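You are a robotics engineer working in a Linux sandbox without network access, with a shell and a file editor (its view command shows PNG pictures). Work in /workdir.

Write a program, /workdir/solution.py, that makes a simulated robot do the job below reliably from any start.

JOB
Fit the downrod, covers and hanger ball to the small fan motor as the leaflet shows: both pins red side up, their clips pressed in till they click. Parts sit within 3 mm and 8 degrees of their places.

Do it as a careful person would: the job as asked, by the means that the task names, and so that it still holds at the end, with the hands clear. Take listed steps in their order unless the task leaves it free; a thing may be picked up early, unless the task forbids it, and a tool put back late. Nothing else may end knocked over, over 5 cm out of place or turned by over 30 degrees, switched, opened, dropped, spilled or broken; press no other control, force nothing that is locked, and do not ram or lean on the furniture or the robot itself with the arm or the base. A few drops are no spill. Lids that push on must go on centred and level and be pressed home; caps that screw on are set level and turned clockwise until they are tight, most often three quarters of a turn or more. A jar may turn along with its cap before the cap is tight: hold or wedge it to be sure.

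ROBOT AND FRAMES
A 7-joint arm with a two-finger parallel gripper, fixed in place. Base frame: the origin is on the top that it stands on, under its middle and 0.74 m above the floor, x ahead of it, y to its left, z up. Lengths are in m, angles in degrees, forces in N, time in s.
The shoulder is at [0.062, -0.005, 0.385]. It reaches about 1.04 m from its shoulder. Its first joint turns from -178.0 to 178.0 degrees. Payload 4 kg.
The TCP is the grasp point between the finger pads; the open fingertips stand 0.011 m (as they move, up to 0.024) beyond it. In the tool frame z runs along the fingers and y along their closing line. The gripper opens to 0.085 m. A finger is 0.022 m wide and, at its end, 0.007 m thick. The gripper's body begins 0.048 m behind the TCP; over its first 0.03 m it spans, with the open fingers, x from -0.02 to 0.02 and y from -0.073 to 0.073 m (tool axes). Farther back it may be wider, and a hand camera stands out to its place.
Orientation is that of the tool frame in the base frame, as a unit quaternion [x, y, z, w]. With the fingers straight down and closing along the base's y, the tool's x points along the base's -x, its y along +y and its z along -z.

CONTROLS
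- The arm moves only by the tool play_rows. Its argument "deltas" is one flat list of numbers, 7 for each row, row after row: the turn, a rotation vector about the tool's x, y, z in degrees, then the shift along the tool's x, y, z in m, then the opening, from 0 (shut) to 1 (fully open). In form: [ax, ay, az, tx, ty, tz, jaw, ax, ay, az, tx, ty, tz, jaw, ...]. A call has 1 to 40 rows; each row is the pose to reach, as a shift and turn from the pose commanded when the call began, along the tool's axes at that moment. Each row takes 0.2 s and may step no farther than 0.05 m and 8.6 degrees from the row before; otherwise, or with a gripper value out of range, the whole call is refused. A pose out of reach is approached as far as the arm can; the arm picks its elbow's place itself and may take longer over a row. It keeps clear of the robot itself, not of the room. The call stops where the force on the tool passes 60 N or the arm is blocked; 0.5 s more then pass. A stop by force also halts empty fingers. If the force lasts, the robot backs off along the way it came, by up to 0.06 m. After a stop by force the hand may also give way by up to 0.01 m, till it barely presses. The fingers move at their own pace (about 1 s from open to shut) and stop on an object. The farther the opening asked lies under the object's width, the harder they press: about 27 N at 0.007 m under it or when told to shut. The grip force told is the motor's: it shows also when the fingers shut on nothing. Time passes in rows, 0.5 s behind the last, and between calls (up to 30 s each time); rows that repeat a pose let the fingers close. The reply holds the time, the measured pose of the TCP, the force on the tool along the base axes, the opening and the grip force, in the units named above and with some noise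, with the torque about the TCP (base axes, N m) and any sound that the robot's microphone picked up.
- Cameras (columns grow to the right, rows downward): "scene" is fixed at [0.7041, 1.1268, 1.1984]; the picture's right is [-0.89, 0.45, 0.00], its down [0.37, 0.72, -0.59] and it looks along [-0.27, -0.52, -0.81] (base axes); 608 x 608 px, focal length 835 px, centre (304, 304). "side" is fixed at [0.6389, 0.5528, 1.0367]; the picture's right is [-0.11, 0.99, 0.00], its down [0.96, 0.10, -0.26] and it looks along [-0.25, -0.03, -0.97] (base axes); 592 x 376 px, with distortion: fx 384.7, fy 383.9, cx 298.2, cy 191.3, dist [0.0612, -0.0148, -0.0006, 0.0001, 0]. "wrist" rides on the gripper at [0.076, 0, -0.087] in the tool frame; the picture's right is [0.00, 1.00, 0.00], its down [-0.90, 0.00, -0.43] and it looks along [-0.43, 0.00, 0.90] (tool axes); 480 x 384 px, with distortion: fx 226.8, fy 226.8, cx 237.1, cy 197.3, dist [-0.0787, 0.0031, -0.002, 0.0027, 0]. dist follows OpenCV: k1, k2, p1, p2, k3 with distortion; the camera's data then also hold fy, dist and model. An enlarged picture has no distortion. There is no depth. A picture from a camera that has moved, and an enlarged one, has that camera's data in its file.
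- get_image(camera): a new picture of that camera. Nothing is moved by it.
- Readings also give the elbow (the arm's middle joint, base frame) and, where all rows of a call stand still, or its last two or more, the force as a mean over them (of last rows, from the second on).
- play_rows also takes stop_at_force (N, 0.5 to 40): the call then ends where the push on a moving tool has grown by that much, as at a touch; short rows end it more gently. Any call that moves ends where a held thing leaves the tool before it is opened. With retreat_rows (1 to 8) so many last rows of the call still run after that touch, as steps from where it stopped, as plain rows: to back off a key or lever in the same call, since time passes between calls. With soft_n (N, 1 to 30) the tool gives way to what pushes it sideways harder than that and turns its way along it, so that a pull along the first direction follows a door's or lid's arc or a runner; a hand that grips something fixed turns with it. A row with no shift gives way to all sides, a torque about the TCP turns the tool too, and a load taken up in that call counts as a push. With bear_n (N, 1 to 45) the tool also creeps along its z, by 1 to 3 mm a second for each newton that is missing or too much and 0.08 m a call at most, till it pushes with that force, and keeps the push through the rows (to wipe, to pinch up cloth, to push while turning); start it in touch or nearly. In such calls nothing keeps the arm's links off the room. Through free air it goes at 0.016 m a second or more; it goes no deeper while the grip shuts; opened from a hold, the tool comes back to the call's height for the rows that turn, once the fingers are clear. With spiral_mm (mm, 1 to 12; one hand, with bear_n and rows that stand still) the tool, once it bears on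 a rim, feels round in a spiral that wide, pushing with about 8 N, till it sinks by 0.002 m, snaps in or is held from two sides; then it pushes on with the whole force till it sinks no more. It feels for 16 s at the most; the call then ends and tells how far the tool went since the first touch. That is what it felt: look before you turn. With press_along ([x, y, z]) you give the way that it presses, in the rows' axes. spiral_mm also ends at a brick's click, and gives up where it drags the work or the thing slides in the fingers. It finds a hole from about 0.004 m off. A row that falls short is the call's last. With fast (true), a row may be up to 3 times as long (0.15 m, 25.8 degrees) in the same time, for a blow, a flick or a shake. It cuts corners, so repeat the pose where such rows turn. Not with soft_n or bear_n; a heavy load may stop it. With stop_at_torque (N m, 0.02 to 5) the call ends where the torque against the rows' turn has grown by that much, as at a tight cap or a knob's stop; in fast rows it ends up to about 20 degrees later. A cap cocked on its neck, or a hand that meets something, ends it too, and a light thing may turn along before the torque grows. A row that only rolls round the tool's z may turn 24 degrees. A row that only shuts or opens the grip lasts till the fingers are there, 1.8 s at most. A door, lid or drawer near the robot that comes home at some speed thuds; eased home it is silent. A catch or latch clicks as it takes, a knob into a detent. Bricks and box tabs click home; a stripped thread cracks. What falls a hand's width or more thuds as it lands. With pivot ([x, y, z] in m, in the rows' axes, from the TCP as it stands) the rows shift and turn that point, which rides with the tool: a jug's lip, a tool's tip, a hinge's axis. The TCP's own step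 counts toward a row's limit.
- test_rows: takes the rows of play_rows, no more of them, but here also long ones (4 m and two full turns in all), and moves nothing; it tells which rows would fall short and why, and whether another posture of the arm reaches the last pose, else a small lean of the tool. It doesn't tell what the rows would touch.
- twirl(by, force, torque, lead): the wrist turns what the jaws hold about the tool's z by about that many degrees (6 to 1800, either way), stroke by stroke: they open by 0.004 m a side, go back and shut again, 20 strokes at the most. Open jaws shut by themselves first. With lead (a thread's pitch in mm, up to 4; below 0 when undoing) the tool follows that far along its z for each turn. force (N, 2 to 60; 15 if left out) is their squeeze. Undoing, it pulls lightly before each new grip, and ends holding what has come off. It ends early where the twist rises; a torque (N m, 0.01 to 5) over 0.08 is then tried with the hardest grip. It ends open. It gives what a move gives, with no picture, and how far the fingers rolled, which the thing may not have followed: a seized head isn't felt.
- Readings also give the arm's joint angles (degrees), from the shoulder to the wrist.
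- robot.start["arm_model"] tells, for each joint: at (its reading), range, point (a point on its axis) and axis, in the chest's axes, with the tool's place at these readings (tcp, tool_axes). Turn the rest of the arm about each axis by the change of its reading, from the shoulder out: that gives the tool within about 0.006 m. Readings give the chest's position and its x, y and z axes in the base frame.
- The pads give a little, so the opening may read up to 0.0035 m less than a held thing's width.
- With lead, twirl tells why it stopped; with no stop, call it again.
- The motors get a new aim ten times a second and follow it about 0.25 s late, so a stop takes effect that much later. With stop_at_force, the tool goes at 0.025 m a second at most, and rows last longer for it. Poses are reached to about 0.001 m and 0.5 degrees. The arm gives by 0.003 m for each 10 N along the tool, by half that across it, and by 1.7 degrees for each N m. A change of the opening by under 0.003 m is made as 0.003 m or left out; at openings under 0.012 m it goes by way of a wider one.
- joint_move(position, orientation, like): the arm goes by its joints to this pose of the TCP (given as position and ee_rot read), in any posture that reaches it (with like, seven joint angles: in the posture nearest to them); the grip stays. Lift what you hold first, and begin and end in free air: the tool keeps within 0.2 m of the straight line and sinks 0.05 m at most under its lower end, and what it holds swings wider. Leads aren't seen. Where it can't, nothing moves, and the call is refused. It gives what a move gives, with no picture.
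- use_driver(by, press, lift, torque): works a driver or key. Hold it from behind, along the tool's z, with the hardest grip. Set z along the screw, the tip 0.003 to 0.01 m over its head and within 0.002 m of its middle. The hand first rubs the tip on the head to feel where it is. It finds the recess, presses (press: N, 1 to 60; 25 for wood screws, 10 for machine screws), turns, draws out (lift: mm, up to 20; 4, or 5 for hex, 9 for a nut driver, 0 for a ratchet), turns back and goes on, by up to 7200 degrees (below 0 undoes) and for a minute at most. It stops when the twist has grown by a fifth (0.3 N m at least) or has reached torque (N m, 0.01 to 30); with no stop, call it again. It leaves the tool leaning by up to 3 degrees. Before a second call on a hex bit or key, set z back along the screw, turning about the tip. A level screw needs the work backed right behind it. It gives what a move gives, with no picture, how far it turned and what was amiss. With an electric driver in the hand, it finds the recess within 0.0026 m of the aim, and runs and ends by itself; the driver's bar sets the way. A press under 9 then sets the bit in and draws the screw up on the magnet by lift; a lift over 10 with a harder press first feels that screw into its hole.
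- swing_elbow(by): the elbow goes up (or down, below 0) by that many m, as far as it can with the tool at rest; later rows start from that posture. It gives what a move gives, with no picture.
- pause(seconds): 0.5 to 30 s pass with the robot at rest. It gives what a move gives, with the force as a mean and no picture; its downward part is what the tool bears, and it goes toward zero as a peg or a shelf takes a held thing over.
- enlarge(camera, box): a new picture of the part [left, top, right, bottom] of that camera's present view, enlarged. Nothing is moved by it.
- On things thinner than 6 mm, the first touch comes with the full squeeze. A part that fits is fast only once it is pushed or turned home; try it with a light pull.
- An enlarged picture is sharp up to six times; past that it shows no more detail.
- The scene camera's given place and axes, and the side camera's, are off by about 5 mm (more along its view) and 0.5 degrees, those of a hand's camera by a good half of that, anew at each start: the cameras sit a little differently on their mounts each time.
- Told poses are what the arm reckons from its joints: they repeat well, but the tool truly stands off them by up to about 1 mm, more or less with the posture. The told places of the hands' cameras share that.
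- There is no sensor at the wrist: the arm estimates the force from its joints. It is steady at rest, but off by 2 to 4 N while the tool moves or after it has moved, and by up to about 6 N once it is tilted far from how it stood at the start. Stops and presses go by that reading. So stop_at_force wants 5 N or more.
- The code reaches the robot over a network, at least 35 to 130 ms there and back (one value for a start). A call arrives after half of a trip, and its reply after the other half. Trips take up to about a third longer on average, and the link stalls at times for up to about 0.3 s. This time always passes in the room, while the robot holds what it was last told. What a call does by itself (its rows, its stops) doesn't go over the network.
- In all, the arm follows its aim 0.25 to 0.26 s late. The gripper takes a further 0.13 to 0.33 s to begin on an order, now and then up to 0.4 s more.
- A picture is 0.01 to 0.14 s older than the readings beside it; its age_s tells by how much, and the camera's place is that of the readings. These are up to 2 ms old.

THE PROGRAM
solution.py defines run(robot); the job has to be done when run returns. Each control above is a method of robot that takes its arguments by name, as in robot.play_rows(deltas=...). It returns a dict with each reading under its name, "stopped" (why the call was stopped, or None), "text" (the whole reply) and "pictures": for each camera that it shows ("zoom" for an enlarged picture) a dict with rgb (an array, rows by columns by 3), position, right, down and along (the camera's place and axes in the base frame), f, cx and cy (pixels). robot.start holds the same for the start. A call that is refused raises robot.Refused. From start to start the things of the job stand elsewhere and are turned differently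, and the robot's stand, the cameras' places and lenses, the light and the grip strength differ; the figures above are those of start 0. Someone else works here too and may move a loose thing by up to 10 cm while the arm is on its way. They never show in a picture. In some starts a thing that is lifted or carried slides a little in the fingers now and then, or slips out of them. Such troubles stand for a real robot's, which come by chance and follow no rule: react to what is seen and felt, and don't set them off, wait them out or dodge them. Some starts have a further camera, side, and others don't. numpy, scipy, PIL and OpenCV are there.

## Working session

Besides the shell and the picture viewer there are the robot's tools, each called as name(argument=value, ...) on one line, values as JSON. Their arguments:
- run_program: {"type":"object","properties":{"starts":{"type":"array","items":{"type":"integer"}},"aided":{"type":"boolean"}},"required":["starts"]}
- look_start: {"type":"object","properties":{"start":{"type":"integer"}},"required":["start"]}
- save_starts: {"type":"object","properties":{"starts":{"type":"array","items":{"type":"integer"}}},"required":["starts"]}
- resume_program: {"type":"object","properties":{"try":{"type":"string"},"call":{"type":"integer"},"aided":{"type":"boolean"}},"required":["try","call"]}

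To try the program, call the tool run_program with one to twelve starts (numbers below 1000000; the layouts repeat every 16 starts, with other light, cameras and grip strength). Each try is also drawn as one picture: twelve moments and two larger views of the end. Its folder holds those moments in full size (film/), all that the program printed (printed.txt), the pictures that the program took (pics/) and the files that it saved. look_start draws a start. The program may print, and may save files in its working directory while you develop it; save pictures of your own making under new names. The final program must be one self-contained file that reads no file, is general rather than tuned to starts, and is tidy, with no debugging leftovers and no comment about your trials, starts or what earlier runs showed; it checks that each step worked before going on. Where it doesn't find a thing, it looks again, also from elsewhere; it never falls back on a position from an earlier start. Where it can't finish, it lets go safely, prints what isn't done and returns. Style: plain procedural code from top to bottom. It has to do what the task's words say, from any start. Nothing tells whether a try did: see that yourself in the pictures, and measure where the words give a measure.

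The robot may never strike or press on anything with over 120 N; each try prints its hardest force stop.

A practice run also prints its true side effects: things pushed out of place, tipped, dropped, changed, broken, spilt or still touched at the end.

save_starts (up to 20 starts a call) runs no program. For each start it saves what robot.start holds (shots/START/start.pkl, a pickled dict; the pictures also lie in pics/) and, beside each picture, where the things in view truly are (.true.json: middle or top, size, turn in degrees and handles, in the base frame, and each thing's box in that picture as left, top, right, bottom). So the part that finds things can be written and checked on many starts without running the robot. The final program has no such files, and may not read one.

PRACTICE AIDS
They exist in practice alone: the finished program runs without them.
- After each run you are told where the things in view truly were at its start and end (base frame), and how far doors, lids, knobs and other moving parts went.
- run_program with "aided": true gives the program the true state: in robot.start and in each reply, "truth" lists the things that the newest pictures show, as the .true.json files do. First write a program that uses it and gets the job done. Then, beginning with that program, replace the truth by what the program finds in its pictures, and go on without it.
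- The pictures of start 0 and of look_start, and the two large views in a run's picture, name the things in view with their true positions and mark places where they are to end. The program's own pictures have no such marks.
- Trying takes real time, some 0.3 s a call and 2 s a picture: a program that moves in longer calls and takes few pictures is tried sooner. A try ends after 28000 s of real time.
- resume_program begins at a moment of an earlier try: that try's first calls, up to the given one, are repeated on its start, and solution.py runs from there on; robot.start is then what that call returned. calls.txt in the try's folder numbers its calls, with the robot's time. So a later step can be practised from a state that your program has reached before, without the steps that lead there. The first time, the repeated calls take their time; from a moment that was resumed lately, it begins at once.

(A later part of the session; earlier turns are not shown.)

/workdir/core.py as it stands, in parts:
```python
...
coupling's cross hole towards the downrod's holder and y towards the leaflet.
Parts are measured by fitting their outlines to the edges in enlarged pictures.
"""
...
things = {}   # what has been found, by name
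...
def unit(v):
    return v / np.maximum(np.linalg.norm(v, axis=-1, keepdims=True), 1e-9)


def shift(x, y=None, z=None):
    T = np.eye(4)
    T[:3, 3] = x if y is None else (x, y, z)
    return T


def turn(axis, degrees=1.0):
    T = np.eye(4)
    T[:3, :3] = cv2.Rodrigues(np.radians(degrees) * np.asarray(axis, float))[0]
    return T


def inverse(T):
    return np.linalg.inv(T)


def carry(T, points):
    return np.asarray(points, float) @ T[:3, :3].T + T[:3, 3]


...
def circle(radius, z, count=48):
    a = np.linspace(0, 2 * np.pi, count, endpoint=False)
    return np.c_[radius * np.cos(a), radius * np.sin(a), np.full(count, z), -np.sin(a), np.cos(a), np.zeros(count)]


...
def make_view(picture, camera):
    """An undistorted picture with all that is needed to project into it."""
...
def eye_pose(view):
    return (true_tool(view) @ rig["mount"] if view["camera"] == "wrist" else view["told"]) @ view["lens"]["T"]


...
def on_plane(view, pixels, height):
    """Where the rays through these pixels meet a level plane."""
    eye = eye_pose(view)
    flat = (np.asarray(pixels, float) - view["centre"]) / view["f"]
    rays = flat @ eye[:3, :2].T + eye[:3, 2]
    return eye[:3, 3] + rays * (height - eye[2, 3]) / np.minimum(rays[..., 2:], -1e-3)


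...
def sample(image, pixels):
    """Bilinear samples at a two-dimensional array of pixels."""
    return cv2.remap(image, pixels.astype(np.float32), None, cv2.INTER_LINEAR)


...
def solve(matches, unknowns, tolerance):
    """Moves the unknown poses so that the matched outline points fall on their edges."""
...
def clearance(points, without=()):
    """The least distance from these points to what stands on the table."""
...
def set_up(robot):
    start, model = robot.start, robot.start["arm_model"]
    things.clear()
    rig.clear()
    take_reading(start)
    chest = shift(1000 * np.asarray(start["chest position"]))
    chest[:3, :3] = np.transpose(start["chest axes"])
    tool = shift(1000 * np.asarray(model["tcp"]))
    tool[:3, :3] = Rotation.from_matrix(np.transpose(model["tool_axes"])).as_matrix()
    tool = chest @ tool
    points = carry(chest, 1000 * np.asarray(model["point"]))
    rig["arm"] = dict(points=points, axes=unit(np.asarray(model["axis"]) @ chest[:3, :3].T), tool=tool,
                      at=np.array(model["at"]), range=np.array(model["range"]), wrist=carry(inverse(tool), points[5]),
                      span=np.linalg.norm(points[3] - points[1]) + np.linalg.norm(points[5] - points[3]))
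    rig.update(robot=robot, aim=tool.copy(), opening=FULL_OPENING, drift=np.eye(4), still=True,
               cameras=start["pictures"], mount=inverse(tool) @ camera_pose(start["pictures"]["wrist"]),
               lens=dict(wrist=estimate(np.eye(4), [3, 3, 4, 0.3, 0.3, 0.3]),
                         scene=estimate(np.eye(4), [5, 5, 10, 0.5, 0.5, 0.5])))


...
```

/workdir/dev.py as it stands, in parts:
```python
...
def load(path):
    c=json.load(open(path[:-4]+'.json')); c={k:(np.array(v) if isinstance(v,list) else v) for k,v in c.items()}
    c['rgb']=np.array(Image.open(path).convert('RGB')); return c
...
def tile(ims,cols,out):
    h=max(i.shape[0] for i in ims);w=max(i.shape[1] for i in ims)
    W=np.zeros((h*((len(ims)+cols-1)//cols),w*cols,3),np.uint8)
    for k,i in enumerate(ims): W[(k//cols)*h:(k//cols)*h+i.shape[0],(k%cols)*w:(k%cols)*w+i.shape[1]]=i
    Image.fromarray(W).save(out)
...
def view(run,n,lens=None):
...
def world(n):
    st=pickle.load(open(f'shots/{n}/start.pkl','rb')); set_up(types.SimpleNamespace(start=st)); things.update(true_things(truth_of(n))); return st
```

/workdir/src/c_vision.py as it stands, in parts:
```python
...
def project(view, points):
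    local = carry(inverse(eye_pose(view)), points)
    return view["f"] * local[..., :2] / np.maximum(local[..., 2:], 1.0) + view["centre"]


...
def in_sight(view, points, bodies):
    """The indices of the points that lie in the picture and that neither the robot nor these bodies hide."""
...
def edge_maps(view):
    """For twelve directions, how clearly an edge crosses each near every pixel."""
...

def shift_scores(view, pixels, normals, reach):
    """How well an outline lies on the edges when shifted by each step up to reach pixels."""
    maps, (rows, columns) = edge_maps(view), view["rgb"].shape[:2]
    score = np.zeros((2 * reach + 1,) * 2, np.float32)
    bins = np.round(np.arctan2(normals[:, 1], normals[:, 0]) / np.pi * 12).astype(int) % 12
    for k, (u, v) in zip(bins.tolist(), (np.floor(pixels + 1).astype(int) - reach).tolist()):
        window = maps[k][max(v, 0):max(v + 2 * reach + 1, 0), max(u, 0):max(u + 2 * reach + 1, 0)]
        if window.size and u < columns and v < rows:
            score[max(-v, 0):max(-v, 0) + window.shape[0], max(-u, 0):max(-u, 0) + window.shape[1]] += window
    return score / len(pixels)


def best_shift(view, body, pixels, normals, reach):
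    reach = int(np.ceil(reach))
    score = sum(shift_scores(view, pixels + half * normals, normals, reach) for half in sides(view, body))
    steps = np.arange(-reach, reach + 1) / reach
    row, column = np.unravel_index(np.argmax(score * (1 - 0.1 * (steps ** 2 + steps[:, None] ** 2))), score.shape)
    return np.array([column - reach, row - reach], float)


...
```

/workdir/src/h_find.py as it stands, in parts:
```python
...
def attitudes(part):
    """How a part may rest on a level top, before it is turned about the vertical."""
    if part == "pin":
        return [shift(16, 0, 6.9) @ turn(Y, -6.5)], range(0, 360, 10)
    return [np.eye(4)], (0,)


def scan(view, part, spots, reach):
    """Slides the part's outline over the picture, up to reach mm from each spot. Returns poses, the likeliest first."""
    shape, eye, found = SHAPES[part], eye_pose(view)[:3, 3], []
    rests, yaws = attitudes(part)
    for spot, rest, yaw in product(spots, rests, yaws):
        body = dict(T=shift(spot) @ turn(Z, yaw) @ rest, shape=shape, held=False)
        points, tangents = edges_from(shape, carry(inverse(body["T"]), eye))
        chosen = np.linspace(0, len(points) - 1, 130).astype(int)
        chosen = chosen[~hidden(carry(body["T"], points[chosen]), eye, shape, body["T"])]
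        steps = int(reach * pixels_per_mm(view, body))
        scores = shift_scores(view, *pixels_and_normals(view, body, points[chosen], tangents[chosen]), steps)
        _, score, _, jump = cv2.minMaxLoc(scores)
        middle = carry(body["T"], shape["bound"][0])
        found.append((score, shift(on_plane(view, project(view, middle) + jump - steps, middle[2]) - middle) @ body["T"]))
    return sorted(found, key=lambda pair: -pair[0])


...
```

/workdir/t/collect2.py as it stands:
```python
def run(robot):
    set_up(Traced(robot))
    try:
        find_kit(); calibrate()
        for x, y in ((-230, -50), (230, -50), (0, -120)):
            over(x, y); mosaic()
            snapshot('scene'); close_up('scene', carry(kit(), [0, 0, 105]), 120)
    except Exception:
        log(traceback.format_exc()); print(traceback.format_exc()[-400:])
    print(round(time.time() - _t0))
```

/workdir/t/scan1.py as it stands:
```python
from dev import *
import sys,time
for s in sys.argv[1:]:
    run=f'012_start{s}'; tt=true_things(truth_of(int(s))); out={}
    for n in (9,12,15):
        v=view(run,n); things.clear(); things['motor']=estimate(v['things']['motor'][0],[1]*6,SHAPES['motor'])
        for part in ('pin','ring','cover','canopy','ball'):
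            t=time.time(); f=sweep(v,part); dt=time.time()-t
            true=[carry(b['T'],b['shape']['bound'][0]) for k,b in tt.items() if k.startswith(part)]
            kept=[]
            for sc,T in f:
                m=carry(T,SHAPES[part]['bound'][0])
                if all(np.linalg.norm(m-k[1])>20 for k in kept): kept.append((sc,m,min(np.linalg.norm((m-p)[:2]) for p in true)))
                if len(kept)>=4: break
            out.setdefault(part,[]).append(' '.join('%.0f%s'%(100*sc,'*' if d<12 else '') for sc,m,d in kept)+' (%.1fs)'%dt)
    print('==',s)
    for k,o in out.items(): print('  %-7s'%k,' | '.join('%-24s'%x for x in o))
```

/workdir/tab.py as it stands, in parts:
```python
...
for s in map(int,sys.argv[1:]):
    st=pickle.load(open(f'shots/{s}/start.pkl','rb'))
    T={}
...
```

```bash
cd /workdir && python3 - <<'EOF'
s=open('src/c_vision.py').read()
old=s[s.index('def shift_scores('):s.index('def best_shift(')]
new='''def colour_maps(view):
    """How well every pixel matches each of the parts' colours."""
    if "colours" not in view:
        r, g, b = np.moveaxis(cv2.GaussianBlur(view["rgb"].astype(np.float32) + 4, (0, 0), 0.8), -1, 0)

        def between(value, none, full):
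            return np.clip((value - none) / (full - none), 0, 1)

        grey = between(g / b, 1.48, 1.34) * between(r / g, 0.8, 0.9) * between(r / g, 1.25, 1.15)
        view["colours"] = dict(grey=grey, white=grey * between(g, 60, 110), black=grey * between(g, 150, 105),
                               red=between(r / g, 1.25, 1.7) * between(g / b, 2.0, 1.6),
                               brass=between(g / b, 1.6, 2.1) * between(r / g, 0.95, 1.05))
    return view["colours"]


def patches(part, T, eye):
    """The colours and points by which a part standing at T is known from the eye."""
    sight = unit(carry(inverse(T), eye))
    return [(colour, carry(T, points)) for colour, points, facing in PAINT[part] if facing is None or sight @ facing > 0.3]


def slide(maps, pixels, reach):
    """The mean of each map at its pixel, for every shift of the pixels by up to reach."""
    side = 2 * reach + 1
    total = np.zeros((side, side), np.float32)
    for image, (u, v) in zip(maps, (np.floor(pixels + 1).astype(int) - reach).tolist()):
        window = image[max(v, 0):max(v + side, 0), max(u, 0):max(u + side, 0)]
        if window.size:
            total[max(-v, 0):max(-v, 0) + window.shape[0], max(-u, 0):max(-u, 0) + window.shape[1]] += window
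    return total / max(len(pixels), 1)


def shift_scores(view, pixels, normals, reach):
    """How well an outline lies on the edges when shifted by each step up to reach pixels."""
    directions = np.round(np.arctan2(normals[:, 1], normals[:, 0]) / np.pi * 12).astype(int) % 12
    return slide([edge_maps(view)[k] for k in directions], pixels, reach)


'''
open('src/c_vision.py','w').write(s.replace(old,new))
s=open('src/b_shapes2.py').read().rstrip()+'''

# Colours, points that have them, and the way that these must face to be seen, if any.
PAINT = dict(
    rod=[("white", circle(5, z, 4)[:, :3], None) for z in (50, 120)], cover=[("white", circle(26, 45, 10)[:, :3], None)],
    ring=[("brass", circle(24, 6, 10)[:, :3], None)], canopy=[("white", circle(44, 26, 10)[:, :3], None)],
    ball=[("black", circle(14, 20, 10)[:, :3], None)], clip=[],
    pin=[("grey", np.outer(range(-32, -2, 6), X), None)] + [
        ("grey" if roll else "red", carry(turn(X, roll), circle(2, 6.5, 4)[:, :3] + 5.5 * X), turn(X, roll)[:3, 2])
        for roll in (0, 90, 180, 270)])
'''
open('src/b_shapes2.py','w').write(s)
s=open('src/h_find.py').read()
s=s.replace('''        _, score, _, jump''','''        tints = [slide([colour_maps(view)[colour]] * len(p), project(view, p), steps) for colour, p in patches(part, body["T"], eye)]
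        scores *= 0.3 + 0.7 * np.mean(tints or [1], axis=0)
        _, score, _, jump''')
s=s.replace('return [shift(16, 0, 6.9) @ turn(Y, -6.5)], range','return [shift(16, 0, 6.9) @ turn(Y, -6.5) @ turn(X, roll) for roll in (0, 90)], range')
open('src/h_find.py','w').write(s)
EOF
./build.sh t/collect2.py; python3 -m t.scan1 1 3 4 5 7 8 > v/o1.txt & python3 -m t.scan1 9 10 11 12 14 15 > v/o2.txt; wait; cat v/o1.txt v/o2.txt | grep -v "canopy" | sed 's/([0-9.]*s)//g; s/   */ /g'; grep -h pin v/o1.txt | head -1
```

```text
== 1
 pin 59 59* 58 54 | 66* 57 56* 53 | 66* 59 58* 56 
 ring 78* 20 14 9 | 15 15 13 12 | 79* 16 16 13 
 cover 34 32 25 24 | 61* 38 31 27 | 41 29 25 23 
 ball 25 21 21 20 | 38* 23 22 22 | 50* 32 24 24 
== 3
 pin 59 55 51 50 | 61* 53* 53 51 | 63 63 59* 59 
 ring 58* 17 13 9 | 18 16 14 13 | 67* 16 16 15 
 cover 31 28 27 24 | 71* 38 27 24 | 39 25 25 24 
 ball 26 25 21 21 | 38* 28 28 26 | 49* 38 28 23 
== 4
 pin 53 53 53 49 | 59* 58* 53 53 | 57* 57 56 52 
 ring 61* 20 13 9 | 17 13 13 12 | 66* 18 16 14 
 cover 33 32 22 21 | 70* 38 29 23 | 53* 38 24 22 
 ball 25 19 18 15 | 39* 23 22 21 | 57* 35 26 25 
== 5
 pin 54 52 52 48 | 54* 53 47 47 | 54 54 54* 52 
 ring 71* 18 13 9 | 13 13 11 11 | 16 14 12 11 
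 cover 31 30 23 22 | 61* 37 27 27 | 40 29 23 21 
 ball 19 18 16 16 | 40* 21 21 20 | 54* 30 23 21 
== 7
 pin 54 51 51 50 | 59 58 57 56* | 60 55 54* 53 
 ring 63* 19 14 10 | 19* 14 14 13 | 70* 15 15 14 
 cover 34 34 24 22 | 43* 39 30 29 | 39 27 23 22 
 ball 23 22 16 16 | 38 37* 29 28 | 48* 34 28 24 
== 8
 pin 50 47 46 46 | 52 50 49 47 | 57 54* 48 46 
 ring 19 17* 13 8 | 15 13 13 12 | 19* 15 15 13 
 cover 29 28 21 20 | 70* 36 27 24 | 60* 36 26 24 
 ball 21 21 17 16 | 42* 31 24 20 | 58* 31 29 24 
== 9
 pin 59* 57* 52 50 | 57 51 49 49 | 59 59* 58 54* 
 ring 69* 13 13 9 | 13 12 12 12 | 71* 16 14 13 
 cover 30 29 21 21 | 56* 36 26 25 | 36 23 23 22 
 ball 21 16 16 15 | 39* 34 24 23 | 49* 34 30 21 
== 10
 pin 66* 58 53 52 | 58 52 48* 46 | 61* 59 57 56* 
 ring 79* 19 13 9 | 16 15 13 13 | 79* 17 16 15 
 cover 32 30 23 22 | 71* 35 29 23 | 39 27 24 23 
 ball 26 24 23 21 | 38* 36 24 23 | 48* 33 33 22 
== 11
 pin 54* 54 53 51 | 57 55 52* 48 | 60* 59 58* 55 
 ring 75* 19 13 8 | 15 15 14 13 | 77* 17 15 15 
 cover 34 33 23 22 | 70* 38 29 27 | 38 26 24 24 
 ball 23 21 17 15 | 37 35* 26 25 | 40* 38 25 23 
== 12
 pin 63* 56 53 51 | 54* 50 47 46 | 62* 52 48 47 
 ring 52* 19 13 13 | 48* 15 11 10 | 58* 15 14 9 
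 cover 35 32 24 21 | 69* 24 20 20 | 67* 40 27 24 
 ball 27 25 24 24 | 39* 24 21 19 | 40* 35 28 26 
== 14
 pin 55 54 49 48 | 59* 53* 52 49 | 64* 55 54 52 
 ring 70* 19 13 10 | 19* 15 14 14 | 73* 16 15 15 
 cover 34 33 22 22 | 65* 37 25 23 | 62* 38 29 26 
 ball 21 17 14 13 | 35* 22 21 20 | 42* 29 23 22 
== 15
 pin 55 50 50 49 | 60* 53 48* 48 | 56 56 53 53 
 ring 79* 16 13 10 | 16 14 14 13 | 52* 17 16 16 
 cover 32 28 25 24 | 50* 37 30 28 | 66* 38 26 23 
 ball 24 20 18 15 | 37* 21 21 21 | 38* 32 27 20 
  pin     59 59* 58 54 (4.2s)      | 66* 57 56* 53 (4.4s)     | 66* 59 58* 56 (4.3s)    
```

```bash
cd /workdir && python3 - <<'EOF'
s=open('src/c_vision.py').read()
s=s.replace('''view["colours"] = dict(grey=grey, white=''','''view["colours"] = dict(grey=grey, other=1 - grey, white=''')
s=s.replace('''                               red=between(r / g, 1.25, 1.7) * between(g / b, 2.0, 1.6),
''','''                               red=between(r / g, 1.25, 1.7) * between(g / b, 2.0, 1.6),
''')
open('src/c_vision.py','w').write(s)
s=open('src/b_shapes2.py').read()
s=s.replace('''    pin=[("grey", np.outer(range(-32, -2, 6), X), None)] + [''','''    pin=[("grey", np.outer(range(-32, -2, 6), X), None), ("other", carry(shift(-20, 0, 0) @ turn(Y, 90), circle(11, 0, 10)[:, :3]), None)] + [''')
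open('src/b_shapes2.py','w').write(s)
s=open('src/h_find.py').read()
s=s.replace('''        tints = [slide([colour_maps(view)[colour]] * len(p), project(view, p), steps) for colour, p in patches(part, body["T"], eye)]
        scores *= 0.3 + 0.7 * np.mean(tints or [1], axis=0)
''','''        for colour, probes in patches(part, body["T"], eye):
            scores *= 0.4 + 0.6 * slide([colour_maps(view)[colour]] * len(probes), project(view, probes), steps)
''')
open('src/h_find.py','w').write(s)
s=open('t/scan1.py').read()
s=s.replace("                if all(","                if len(in_sight(v,m[None],[things['motor']])) and clearance(m[None],['table'])>0 and all(")
s=s.replace("('pin','ring','cover','canopy','ball')","('pin','cover','ball')")
open('t/scan1.py','w').write(s)
EOF
./build.sh t/collect2.py; python3 -m t.scan1 1 3 4 5 7 8 > v/o1.txt & python3 -m t.scan1 9 10 11 12 14 15 > v/o2.txt; wait; cat v/o1.txt v/o2.txt | grep -v "canopy" | sed 's/([0-9.]*s)//g; s/   */ /g' | tr -d '\n' | sed 's/==/\n/g'; grep -h pin v/o1.txt | head -1
```

```text
 1 pin 52* 29 27 25 | 58* 47* 35 34 | 58* 52* 38 32  cover 32 24 22 19 | 61* 31 18 18 | 21 21 20 20  ball 24 20 18 18 | 39* 25 24 23 | 50* 21 19 18 
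 3 pin 26 26 25 22 | 54* 42* 31 29 | 52* 43 42 40  cover 28 21 20 19 | 71* 27 22 20 | 25 24 22 21  ball 24 21 17 16 | 40* 27 24 22 | 50* 22 21 20 
 4 pin 26 24 24 23 | 51* 47* 34 34 | 49* 38 36 35  cover 33 22 19 18 | 70* 29 21 17 | 54* 21 20 20  ball 20 19 15 15 | 41* 26 23 20 | 58* 20 19 17 
 5 pin 27 25 25 24 | 47* 31 30 28* | 40 35* 33 32  cover 30 23 20 20 | 61* 27 22 17 | 23 21 20 18  ball 20 19 16 15 | 41* 22 20 19 | 54* 16 16 15 
 7 pin 25 24* 23 22 | 49* 48* 37 35 | 47* 44 36 32  cover 34 22 21 19 | 44* 30 29 19 | 22 20 19 17  ball 26 16 14 13 | 38* 26 24 23 | 49* 19 17 17 
 8 pin 25 22 22 22 | 40* 30 28 27 | 46* 39 30 29  cover 28 22 20 19 | 70* 27 24 22 | 61* 24 22 19  ball 17 17 16 15 | 44* 27 22 20 | 58* 25 18 17 
 9 pin 52* 43* 24 24 | 33* 31 30 29 | 50* 37* 36 35  cover 29 21 19 16 | 56* 27 25 21 | 23 23 22 20  ball 19 16 15 14 | 41* 25 22 20 | 50* 22 18 18 
 10 pin 58* 39 26 23 | 42* 34 29 29 | 54* 49* 38 36  cover 32 23 21 18 | 72* 29 23 19 | 24 22 21 20  ball 27 19 18 18 | 41* 36 23 21 | 50* 22 19 19 
 11 pin 25 23* 23 22 | 45* 33 32 28 | 55* 50* 42 37  cover 34 22 21 14 | 70* 29 21 16 | 26 25 25 23  ball 24 17 17 13 | 37* 28 25 22 | 42* 21 20 18 
 12 pin 54* 29 27 23 | 46* 34 29 28 | 54* 29 29 26  cover 32 21 20 18 | 69* 21 17 17 | 68* 23 20 17  ball 22 14 13 13 | 41* 23 20 19 | 41* 24 18 13 
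 14 pin 31 24 23 23 | 54* 41* 34 31 | 56* 39 38 36  cover 34 22 21 18 | 65* 23 23 19 | 63* 29 26 24  ball 20 15 14 14 | 37* 25 21 18 | 43* 19 15 15 
 15 pin 31 24 23 22 | 53* 42* 28 28 | 41 40 35 35*  cover 29 25 24 22 | 52* 30 24 17 | 66* 19 18 17  ball 20 18 16 14 | 40* 22 21 20 | 40* 30 19 17   pin     52* 29 27 25 (4.9s)      | 58* 47* 35 34 (3.4s)     | 58* 52* 38 32 (3.6s)    
```

```bash
cd /workdir && awk '/checkpoint clip in hand/,/checkpoint 4/' runs/010_start6/log.txt | grep -v "enlarge\|   view\|pause" | cut -c1-200 | head -70
```

```text
==== checkpoint clip in hand call 155
 #156 play_  t 238.1 [-17.   28.5 158.1] [-91.2 -38.8 179.3] F [-0.4 -0.4  0.1] w 1.2   
observe ['clip 1', 'pin 2', 'motor'] [0.8 0.6 0.8 1.  0.8 0.9] drift [-0.2 -0.1  0.7] [ 0.  -0.1  0. ]
     clip 1 change [0.3 0.1 1. ] [ 0.1 -0.4 -0.8] now [-18.2  -0.6 115.5] [-0.8  0.2  0. ]
     pin 2 change [-0.1  0.  -0.1] [ 0.2 -0.1 -0.9] now [ 18.1  -0.4 106.3] [-0.6  0.3 -0.3]
 #160 play_  t 241.0 [-17.6  29.  154.1] [-91.1 -38.8 179.2] F [ 2.5  0.4 -0. ] w 1.2   
observe ['clip 1', 'pin 2', 'motor'] [0.8 0.7 0.9 1.  0.8 0.9] drift [-0.3 -0.   0.6] [ 0.  -0.2  0.1]
     clip 1 change [ 0.2 -0.   0. ] [-0.2 -0.3 -0.2] now [-18.8  -0.2 111.6] [-0.9 -0.2 -0.1]
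     pin 2 change [ 0.  -0.1  0.1] [-0.1 -0.1 -0. ] now [ 18.1  -0.5 106.4] [-0.7  0.2 -0.3]
 #164 play_  t 244.0 [-17.6  29.  154.4] [-91.3 -38.9 179.3] F [2.5 0.4 0.2] w 1.2   
observe ['clip 1', 'pin 2', 'motor'] [0.8 0.8 0.9 1.  0.8 0.9] drift [-0.2 -0.   0.6] [ 0.1 -0.2  0.1]
     clip 1 change [-0.3  0.1 -0. ] [-0.   0.4 -0.2] now [-19.1  -0.1 111.5] [-1.   0.2 -0.2]
     pin 2 change [ 0.1 -0.1  0.1] [-0.1 -0.   0.1] now [ 18.2  -0.5 106.5] [-0.9  0.2 -0.3]
 #168 play_ {'stop_at_force': 25} t 248.0 [-17.7  29.  149.6] [-91.3 -38.9 179.3] F [ 1.6 -1.9  0.2] w 1.2   
observe ['clip 1', 'pin 2', 'motor'] [0.8 0.7 0.8 1.  0.8 0.9] drift [-0.1 -0.1  0.8] [ 0.1 -0.3  0.1]
     clip 1 change [ 0.  -0.  -0.3] [ 0.1 -0.  -0.1] now [-19.   -0.2 106.7] [-0.9  0.2 -0.3]
     pin 2 change [-0.5 -0.   0. ] [ 0.2 -0.1 -1. ] now [ 17.7  -0.5 106.5] [-0.6  0.1 -1.3]
 #172 play_ {'stop_at_force': 25} t 251.6 [-18.5  28.9 146.1] [-91.3 -39.5 179.6] F [3.2 0.5 0.9] w 1.2   
observe ['clip 1', 'pin 2', 'motor'] [0.9 0.7 0.9 0.9 0.8 0.9] drift [-0.2  0.1  0.6] [ 0.1 -0.3  0. ]
     clip 1 change [ 0.2  0.1 -0.1] [-0.1 -0.3 -0.1] now [-19.4  -0.3 103.5] [-0.9 -0.4 -1.1]
     pin 2 change [-0.6 -0.  -0. ] [-0.  -0.1 -0.3] now [ 17.1  -0.6 106.5] [-0.7 -0.1 -1.6]
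 #176 play_ {'stop_at_force': 25} t 255.4 [-18.6  29.4 143.3] [-90.8 -40.  179.3] F [ 3.3 -0.3  1.3] w 1.2   
observe ['clip 1', 'pin 2', 'motor'] [0.9 0.7 0.9 0.9 0.8 0.9] drift [-0.  -0.1  0.7] [ 0.1 -0.3  0. ]
     clip 1 change [ 0.  -0.1 -0.1] [-0.  -0.1 -0. ] now [-19.4  -0.7 100.9] [-0.5 -0.2 -1.5]
     pin 2 change [-0.3  0.  -0.1] [ 0.1 -0.1 -0.1] now [ 16.9  -0.5 106.4] [-0.5 -0.2 -1.6]
 #180 play_ {'stop_at_force': 25} t 259.2 [-18.7  29.2 140.1] [-90.8 -40.  179.3] F [ 0.4 -1.2  2.4] w 1.2   
observe ['clip 1', 'pin 2', 'motor'] [0.9 0.7 0.9 0.8 0.8 0.9] drift [0.1 0.  0.7] [ 0.1 -0.4  0. ]
     clip 1 change [-0.4 -0.   0.2] [0.1 0.7 0.1] now [-19.9  -0.8  97.7] [-0.4  0.5 -1.3]
     pin 2 change [-0.1 -0.1  0. ] [-0.1 -0.1 -0.3] now [ 16.7  -0.6 106.4] [-0.6 -0.2 -1.9]
 #184 play_ {'stop_at_force': 25} t 263.0 [-18.9  29.4 139.1] [ -91.3  -40.7 -180. ] F [2.  0.  5.7] w 1.2   
observe ['clip 1', 'pin 2', 'motor'] [0.9 0.7 0.9 0.9 0.8 0.9] drift [-0.  -0.3  0.5] [ 0.  -0.4 -0. ]
     clip 1 change [ 0.1  0.  -0.1] [-0.2 -0.2  0. ] now [-19.6  -0.9  97.1] [-0.6 -0.3 -2. ]
     pin 2 change [-0.3  0.3  0.9] [ 0.1 -0.6  0.6] now [ 16.5  -0.3 107.3] [-0.5 -0.9 -1.3]
 #188 play_ {'stop_at_force': 25} t 266.6 [-19.1  29.9 138.1] [ -91.8  -40.5 -179.2] F [ 1.9  2.5 11.5] w 1.2  {'heard': 'snap'} 
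observe ['clip 1', 'pin 2', 'motor'] [0.9 0.7 0.9 1.  0.8 0.9] drift [ 0.  -0.2  0.5] [ 0.  -0.4 -0. ]
     clip 1 change [-0.3 -0.   0.1] [-0.3  0.3 -0.1] now [-19.6  -0.5  96.1] [-0.9 -0.7 -2. ]
     pin 2 change [ 0.1 -0.1  0.2] [ 0.1 -0.6 -0.8] now [ 16.6  -0.3 107.5] [-0.4 -1.5 -2.1]
 #192 play_  t 269.6 [-19.4  29.8 138.3] [ -91.6  -40.6 -179.1] F [ 3.8 -0.7  3.6] w 1.2   
 #193 play_  t 270.9 [-19.5  29.8 138.3] [ -91.7  -40.5 -179.2] F [ 3.1 -1.6  2.4] w 1.2  {'mean force': [3.33, 1.39, 2.69]} 
 #194 play_  t 272.0 [-19.7  49.8 161.5] [ -91.7  -40.4 -178.9] F [ 2.5 -1.1 -0.2] w 8.4 stopped in row 4: the held thing left the tool; the commanded pose is now the measured one {'stopped in row 4':
observe ['clip 1', 'pin 2', 'motor'] [0.9 0.7 0.9 0.9 0.5 0.9] drift [-0.1 -0.3  0.6] [ 0.1 -0.5 -0.1]
     clip 1 change [-0.3  0.6 -0.5] [-1.3 -0.6 -2.7] now [-19.6   0.2  95.7] [-2.1 -1.3 -4.8]
==== checkpoint 4 call 197
```

```bash
cd /workdir && awk '/checkpoint 4/,0' runs/010_start6/log.txt | grep -v "enlarge\|   view\|pause" | cut -c1-180 | head -52
```

```text
==== checkpoint 4 call 197
way cover [-3.7  6.4 88.6] [-60. -42. 180.] 0 [ 0.   0.  74.5] 
 #198 play_  t 278.1 [-19.6  49.7 161.1] [ -91.7  -40.4 -179. ] F [ 1.6 -1.1 -0.1] w 56.4  {'mean force': [1.92, 0.41, -0.13]} 
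 #199 play_  t 280.0 [-19.5  50.2 280. ] [ -91.7  -40.3 -178.8] F [ 3.4 -1.  -0. ] w 56.4   
 #200 joint  t 287.2 [314.8 -59.9 279.5] [ -24.  -42. -180.] F [ 2.8  0.7 -1.5] w 56.4   [22 46  0 77  4 16 -5]
 #201 play_  t 289.2 [314.8 -60.4 142.2] [ -24.   -42.1 -180. ] F [ 2.1  0.4 -0.3] w 56.4   
observe ['cover'] [0.9 0.2] drift [-0.2  1.2  0. ] [0. 0. 0.]
     cover change [-0.2 -1.2 -0.2] [ 0.  -0.5 -0.1] now [322.2 -64.4   8.4] [36.1 -0.4 -0.1]
 #205 play_  t 292.0 [315.7 -61.  111.8] [ -24.4  -42.4 -179.4] F [ 1.2  1.2 -1.1] w 56.4   
 #206 play_ {'stop_at_force': 8} t 293.6 [315.5 -61.2  97.1] [ -24.4  -42.4 -179.4] F [1.5 1.1 0.4] w 56.4   
 #207 play_  t 295.0 [315.4 -61.1  97.2] [ -24.4  -42.3 -179.4] F [2.1 0.4 0.1] w 36.0  {'mean force': [0.6, 1.84, 0.29]} 
observe ['cover'] [0.9 0.9] drift [-0.3  1.9 -0. ] [0. 0. 0.]
     cover change [-0.8 -0.4  0.1] [-0.1  0.6 -0.4] now [321.  -66.6   8.7] [35.9 -0.  -0.4]
 #211 play_  t 298.2 [315.2 -60.3 141.8] [ -24.4  -42.3 -179.4] F [ 1.6 -0.6 -2.2] w 36.0   
observe ['cover'] [0.9 0.9] drift [-0.2  2.  -0.2] [ 0.  0. -0.]
     cover change [ 0.  -0.   0.1] [ 1.5 -0.   0. ] now [321.2 -65.9  53.3] [37.5 -0.  -0.4]
 #215 play_  t 303.2 [315.  -59.5 338.7] [ -24.5  -42.2 -179.3] F [ 3.5  1.  -2.1] w 36.0   
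  REFUSED joint_move it found no way there; nothing moved [  41.   28.    1.   96. -137.  -71.   57.]
 #216 play_  t 305.5 [315.1 -60.1 399.2] [ -24.5  -42.2 -179.3] F [ 3.3 -0.5 -1.1] w 36.0   
 #217 joint  t 309.2 [161.8   8.7 349. ] [ -62.5  -24.1 -179.8] F [ 2.1 -2.2 -0.7] w 35.6   [ 32  32   0  79  22  55 -59]
 #218 joint  t 312.8 [  4.1   5.9 399.4] [-107.1  -41.7 -179.1] F [ 4.7 -1.3 -0.3] w 35.6   [  42   24    2   91   41   77 -116]
 #219 play_  t 314.0 [  3.2   5.6 345.2] [-107.   -41.8 -179.2] F [ 2.2 -1.6  0.8] w 35.6   
observe ['cover', 'rod'] [0.7 1.  0.8 0.3] drift [-0.2 -0.  -0. ] [-0.1  0.4 -0.1]
     cover change [0.4 2.4 1. ] [ 0.2 -0.5  1.2] now [  3.1   0.3 257.8] [-44.8  -0.5   1. ]
     rod change [-0.1 -0.   0.1] [-0.6 -0.4 -0.1] now [-0.2 -0.7 90.9] [-0.7 -0.5 -0.1]
 #223 play_  t 317.9 [  0.5   6.1 336.2] [-106.5  -42.3 -180. ] F [ 2.4 -1.1  1.3] w 35.6   
observe ['cover', 'rod'] [0.9 0.9 0.8 1. ] drift [-0.1  0.1  0.5] [-0.   0.1  0. ]
     cover change [ 0.7 -2.7 -0.8] [ 1.7 -0.3 -1.7] now [ -2.5  -2.6 247.7] [-43.1  -0.5  -1. ]
     rod change [0.2 0.4 0.1] [ 0.4 -0.   0.1] now [ 0.  -0.3 91. ] [-0.3 -0.5 -0. ]
 #227 play_  t 322.4 [  1.2   6.9 286.4] [-108.3  -41.3 -179.7] F [ 1.4 -1.4 -0.4] w 35.6   
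observe ['cover', 'rod'] [0.9 0.9 0.9 0.9] drift [-0.4  0.2  1. ] [-0.   0.1  0. ]
     cover change [-0.   0.3  0.2] [ 1.9 -0.   0.2] now [ -1.   -0.2 197.7] [-42.9  -0.2   0.2]
     rod change [0.  0.  0.1] [-0.4 -0.1 -0. ] now [ 0.  -0.3 91.1] [-0.8 -0.5 -0.1]
 #231 play_ {'stop_at_force': 7} t 330.3 [  1.2   6.9 247.3] [-110.2  -41.3 -179.7] F [2.7 0.7 0.1] w 35.6   
 #232 play_ {'stop_at_force': 7} t 333.5 [  2.2   6.5 196.9] [-110.4  -41.2 -179.7] F [ 3.7  0.1 -0.1] w 35.6   
 #233 play_ {'stop_at_force': 7} t 338.3 [  2.6   7.1 171.2] [-110.3  -41.3 -179.7] F [ 3.2 -1.1  1.5] w 35.6 stopped in row 21: the force on the tool changed by as much as was ask
observe ['cover', 'rod'] [0.6 1.  0.8 1. ] drift [0.  0.3 1.5] [-0.   0.1  0. ]
     cover change [-0.7  0.9  0.1] [-0.4 -0.2  0.1] now [-0.1  0.9 81.9] [-45.3  -0.4   0.1]
     rod change [ 0.   0.1 -0. ] [-0.2  0.  -0.2] now [ 0.1 -0.2 91.1] [-1.  -0.5 -0.3]
 #237 play_  t 341.6 [  2.6   7.1 171.2] [-110.4  -41.2 -179.7] F [ 3.3 -1.3  1. ] w 56.0  {'mean force': [3.23, 1.43, 1.06]} 
 #238 play_  t 343.0 [ 12.3  32.2 201.4] [-110.4  -41.3 -179.5] F [ 2.  -1.7 -0.3] w 56.0   
observe ['cover', 'rod'] [0.9 0.9 0.8 1. ] drift [-0.7 -1.   0.1] [ 0.  -0.   0.1]
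     cover change [ 1.3  0.2 -0.1] [ 2.1  0.2 -0.4] now [ 0.9  0.1 81.8] [-43.2  -0.2  -0.2]
     rod change [-0.3 -0.1 -0. ] [-0.2  0.6 -0.1] now [-0.3 -0.3 91.1] [-1.2  0.1 -0.4]
==== checkpoint 5 call 241
way ring [-5.1 -2.9 23.2] [ 30. -44. 180.] 0 [0. 0. 2.] relay
 #242 play_  t 364.2 [ 11.8  32.  201.1] [-110.4  -41.2 -179.7] F [ 2.2 -1.6 -0.3] w 76.0  {'mean force': [2.7, 0.18, -0.24]} 
 #243 play_  t 366.0 [ 11.8  31.4 280. ] [-110.3  -41.1 -179.6] F [ 0.6  0.1 -0.7] w 76.0   
 #244 joint  t 369.1 [-211.4 -173.4  280. ] [-100.9  -44.  -179.9] F [ 2.2 -2.9  1.2] w 76.0   [   2   21   -1  130   87   37 -136]
 #245 play_  t 371.5 [-211.8 -173.6   77.4] [-101.1  -44.2 -179.9] F [ 0.6 -1.3  1.6] w 76.0   
observe ['ring'] [1.  0.9] drift [-0.8  0.2 -0.4] [-0. -0. -0.]
     ring change [ 0.4 -0.2  0.7] [0.  0.1 0.1] now [-213.2 -179.9    9.6] [-131.     0.     0.1]
```

```bash
cd /workdir
rm -f v/a.png; python3 - <<'EOF'
from dev import *
ims=[]
for s,n in ((1,12),(4,12),(7,12),(10,12),(12,12),(5,12)):
    v=view(f'012_start{s}',n); K=v['things']['motor'][0]
    xs,ys=np.meshgrid(np.arange(100,640,1.0),np.arange(300,-240,-1.0))
    im=sample(v['rgb'],project(v,carry(K,np.dstack([xs,ys,0*xs]))))
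    for x in range(100,640,50): cv2.line(im,(x-100,0),(x-100,540),(0,255,255) if x%100==0 else (0,120,120),1); cv2.putText(im,str(x),(x-98,10),0,.35,(255,0,255))
    for y in range(-200,301,50): cv2.line(im,(0,300-y),(540,300-y),(0,255,255) if y%100==0 else (0,120,120),1); cv2.putText(im,str(y),(0,298-y),0,.35,(255,0,255))
    ims.append(im); print(s,carry(inverse(K),eye_pose(v)[:3,3]))
tile(ims,3,'v/a.png')
EOF
```

```text
1 [235.53 -51.5  451.56]
4 [240.11 -51.62 461.83]
7 [232.52 -52.38 449.21]
10 [238.17 -49.57 450.95]
12 [224.75 -47.07 452.61]
5 [235.79 -49.54 448.02]
```

View /workdir/v/a.png

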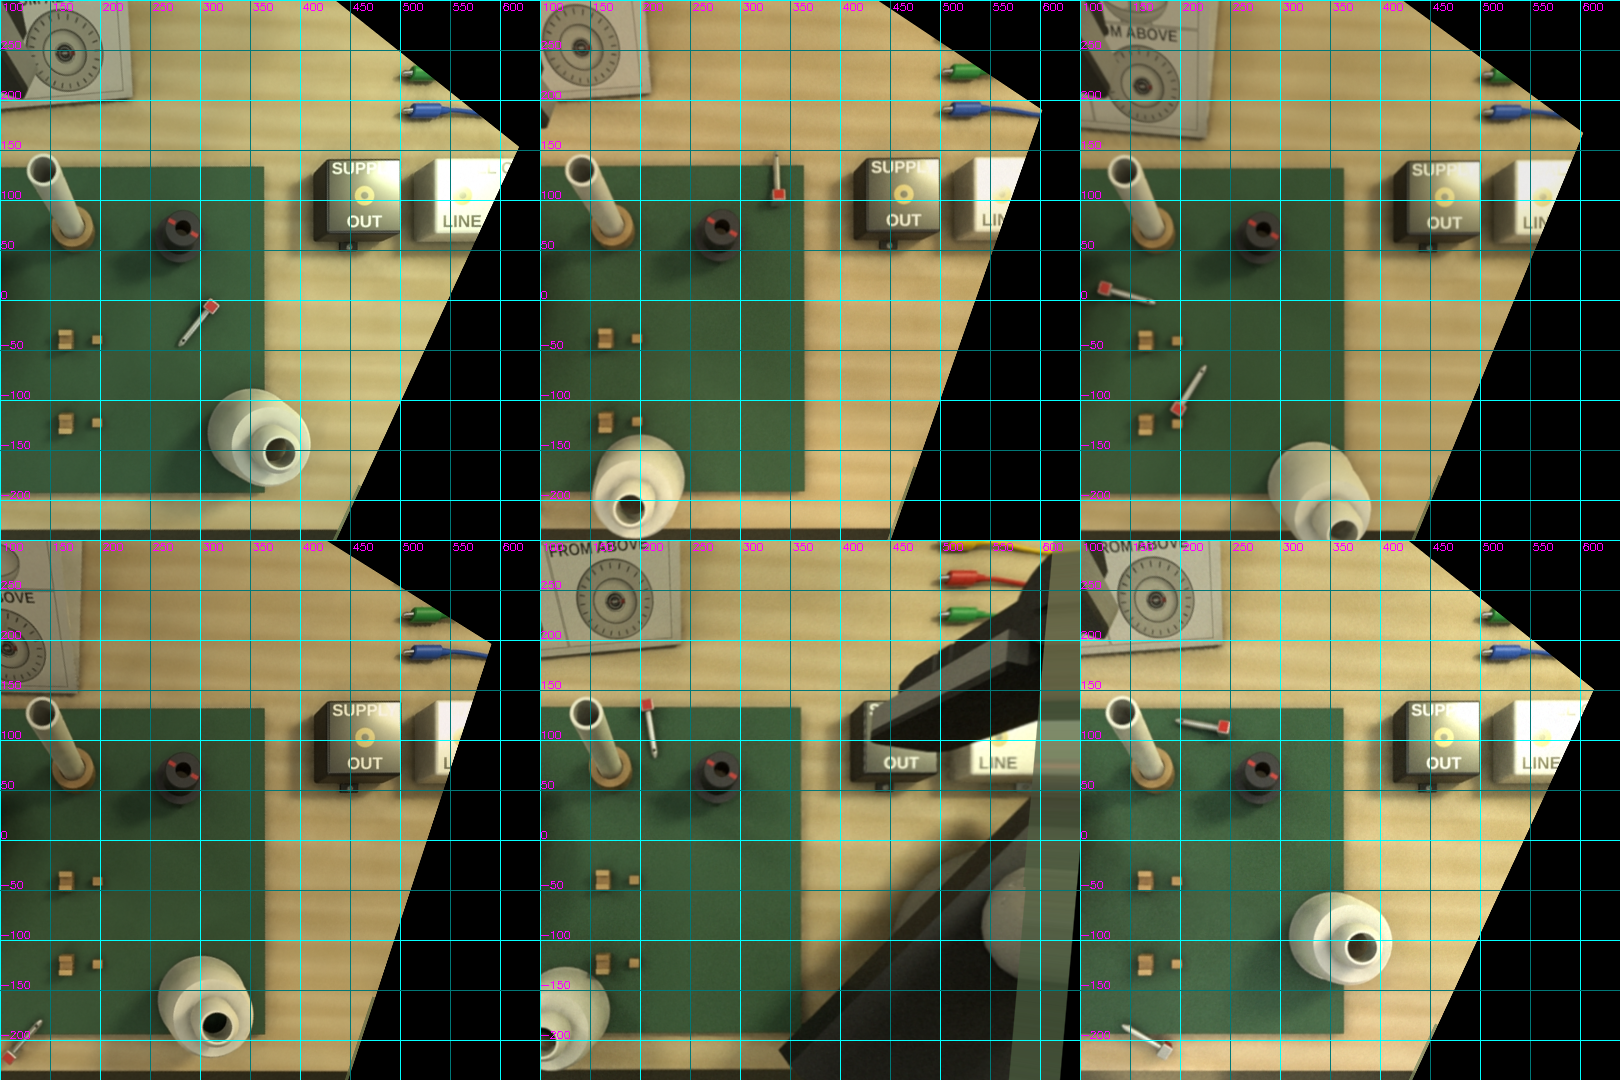

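```bash
cd /workdir && rm -f v/a.png; python3 - <<'EOF'
from dev import *
import os
for s in sorted(map(int,os.listdir('shots'))):
    st=pickle.load(open(f'shots/{s}/start.pkl','rb')); print(s,st['chest position'],end='; ')
ims=[]
for s in (0,1,2,12,6,9):
    st=world(s); v=make_view(st['pictures']['scene'],'scene'); im=v['rgb'].copy()
    for h,c in ((0,(255,255,0)),(100,(255,0,255))):
        P=project(v,np.array([(x,y,h) for x,y in ((-150,-150),(150,-150),(150,150),(-150,150))])); cv2.polylines(im,[P.astype(np.int32)],True,c)
        u=project(v,np.array([(150.,0,h)]))[0]; cv2.circle(im,tuple(u.astype(int).tolist()),3,c)
    cv2.putText(im,str(s),(2,12),0,.5,(0,255,255)); ims.append(im[:420])
tile(ims,3,'v/a.png')
EOF
```

```text
0 [-0.0, -0.0, 0.3847]; 1 [0.0001, 0.0001, 0.385]; 2 [-0.0001, 0.0, 0.3848]; 3 [-0.0001, 0.0, 0.3848]; 4 [-0.0001, -0.0001, 0.3846]; 5 [-0.0001, 0.0, 0.3848]; 6 [0.0, 0.0001, 0.3848]; 7 [-0.0, 0.0001, 0.3848]; 8 [0.0, -0.0, 0.3849]; 9 [-0.0001, 0.0, 0.3848]; 10 [-0.0001, -0.0001, 0.3847]; 11 [0.0, -0.0, 0.3848]; 12 [-0.0, -0.0001, 0.3847]; 13 [0.0, -0.0001, 0.3848]; 14 [-0.0, -0.0, 0.3849]; 15 [0.0, -0.0, 0.3847]; 16 [-0.0001, 0.0, 0.3848]; 17 [0.0, 0.0, 0.3849]; 18 [-0.0, 0.0001, 0.3848]; 19 [0.0002, 0.0002, 0.3849]; 20 [0.0002, 0.0, 0.3848]; 21 [0.0, -0.0001, 0.3847]; 37 [-0.0001, 0.0001, 0.3848]; 53 [-0.0, -0.0003, 0.3846]; 1000 [0.0002, -0.0001, 0.3846]; 1001 [0.0001, 0.0001, 0.3849]; 1002 [-0.0, 0.0, 0.3848]; 1003 [-0.0001, 0.0001, 0.3849]; 5004 [0.0, 0.0, 0.3849]; 5005 [-0.0001, 0.0001, 0.3847]; 70006 [0.0001, 0.0, 0.3849]; 70007 [-0.0, 0.0, 0.3848]; 
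```

View /workdir/v/a.png

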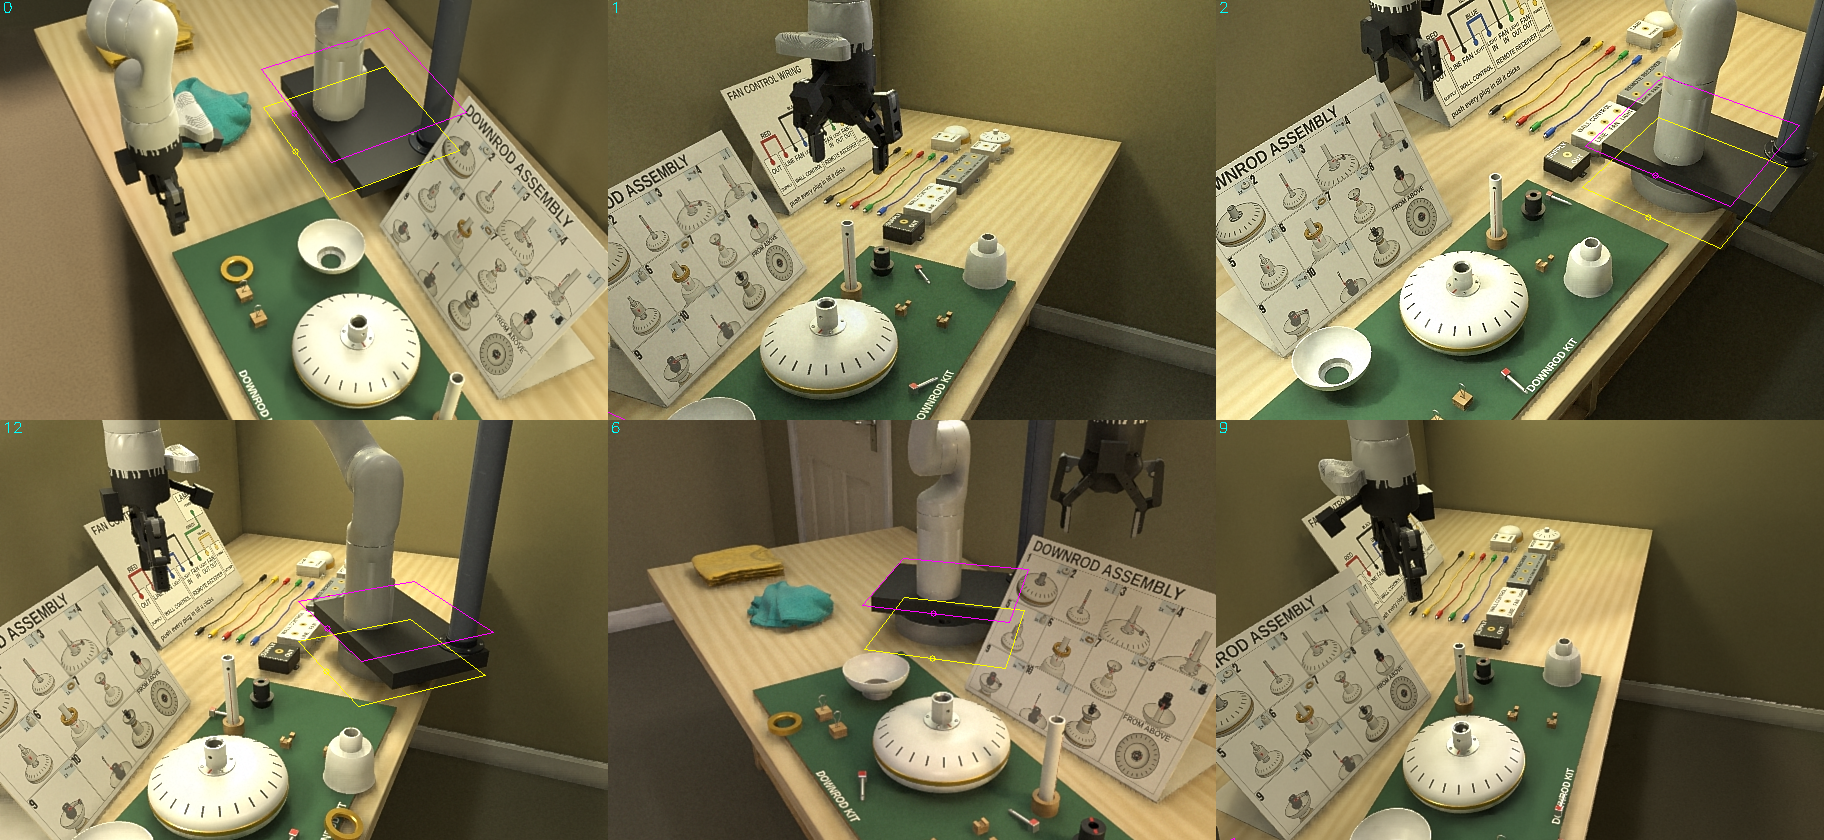

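```bash
cd /workdir && python3 - <<'EOF'
from dev import *
def tri(obs):
    A=np.zeros((3,3));b=np.zeros(3)
    for s,px in obs:
        st=world(s); v=make_view(st['pictures']['scene'],'scene'); e=eye_pose(v)[:3,3]; d=unit(on_plane(v,px,0)-e); M=np.eye(3)-np.outer(d,d); A+=M; b+=M@e
    return np.linalg.solve(A,b)
print('front left top',tri([(0,(362,187)),(12,(393,255)),(2,(1778-1216,199))]))
print('front right top',tri([(0,(281,77)),(12,(307,187)),(2,(1604-1216,139)),(6,(872-608,176))]))
print('pole foot',tri([(0,(432,137)),(12,(460,222)),(2,(1792-1216,152))]))
print('pole up',tri([(12,(492,5)),(12,(492,5))]) if 0 else '')
print('back right',tri([(0,(363,49)),(6,(902-608,141))]))
EOF
```

```text
front left top [126.37 226.96 113.64]
front right top [ 127.23 -127.92  102.1 ]
pole foot [-47.69 178.77 109.99]
pole up 
back right [ -66.73 -121.42  111.72]
```

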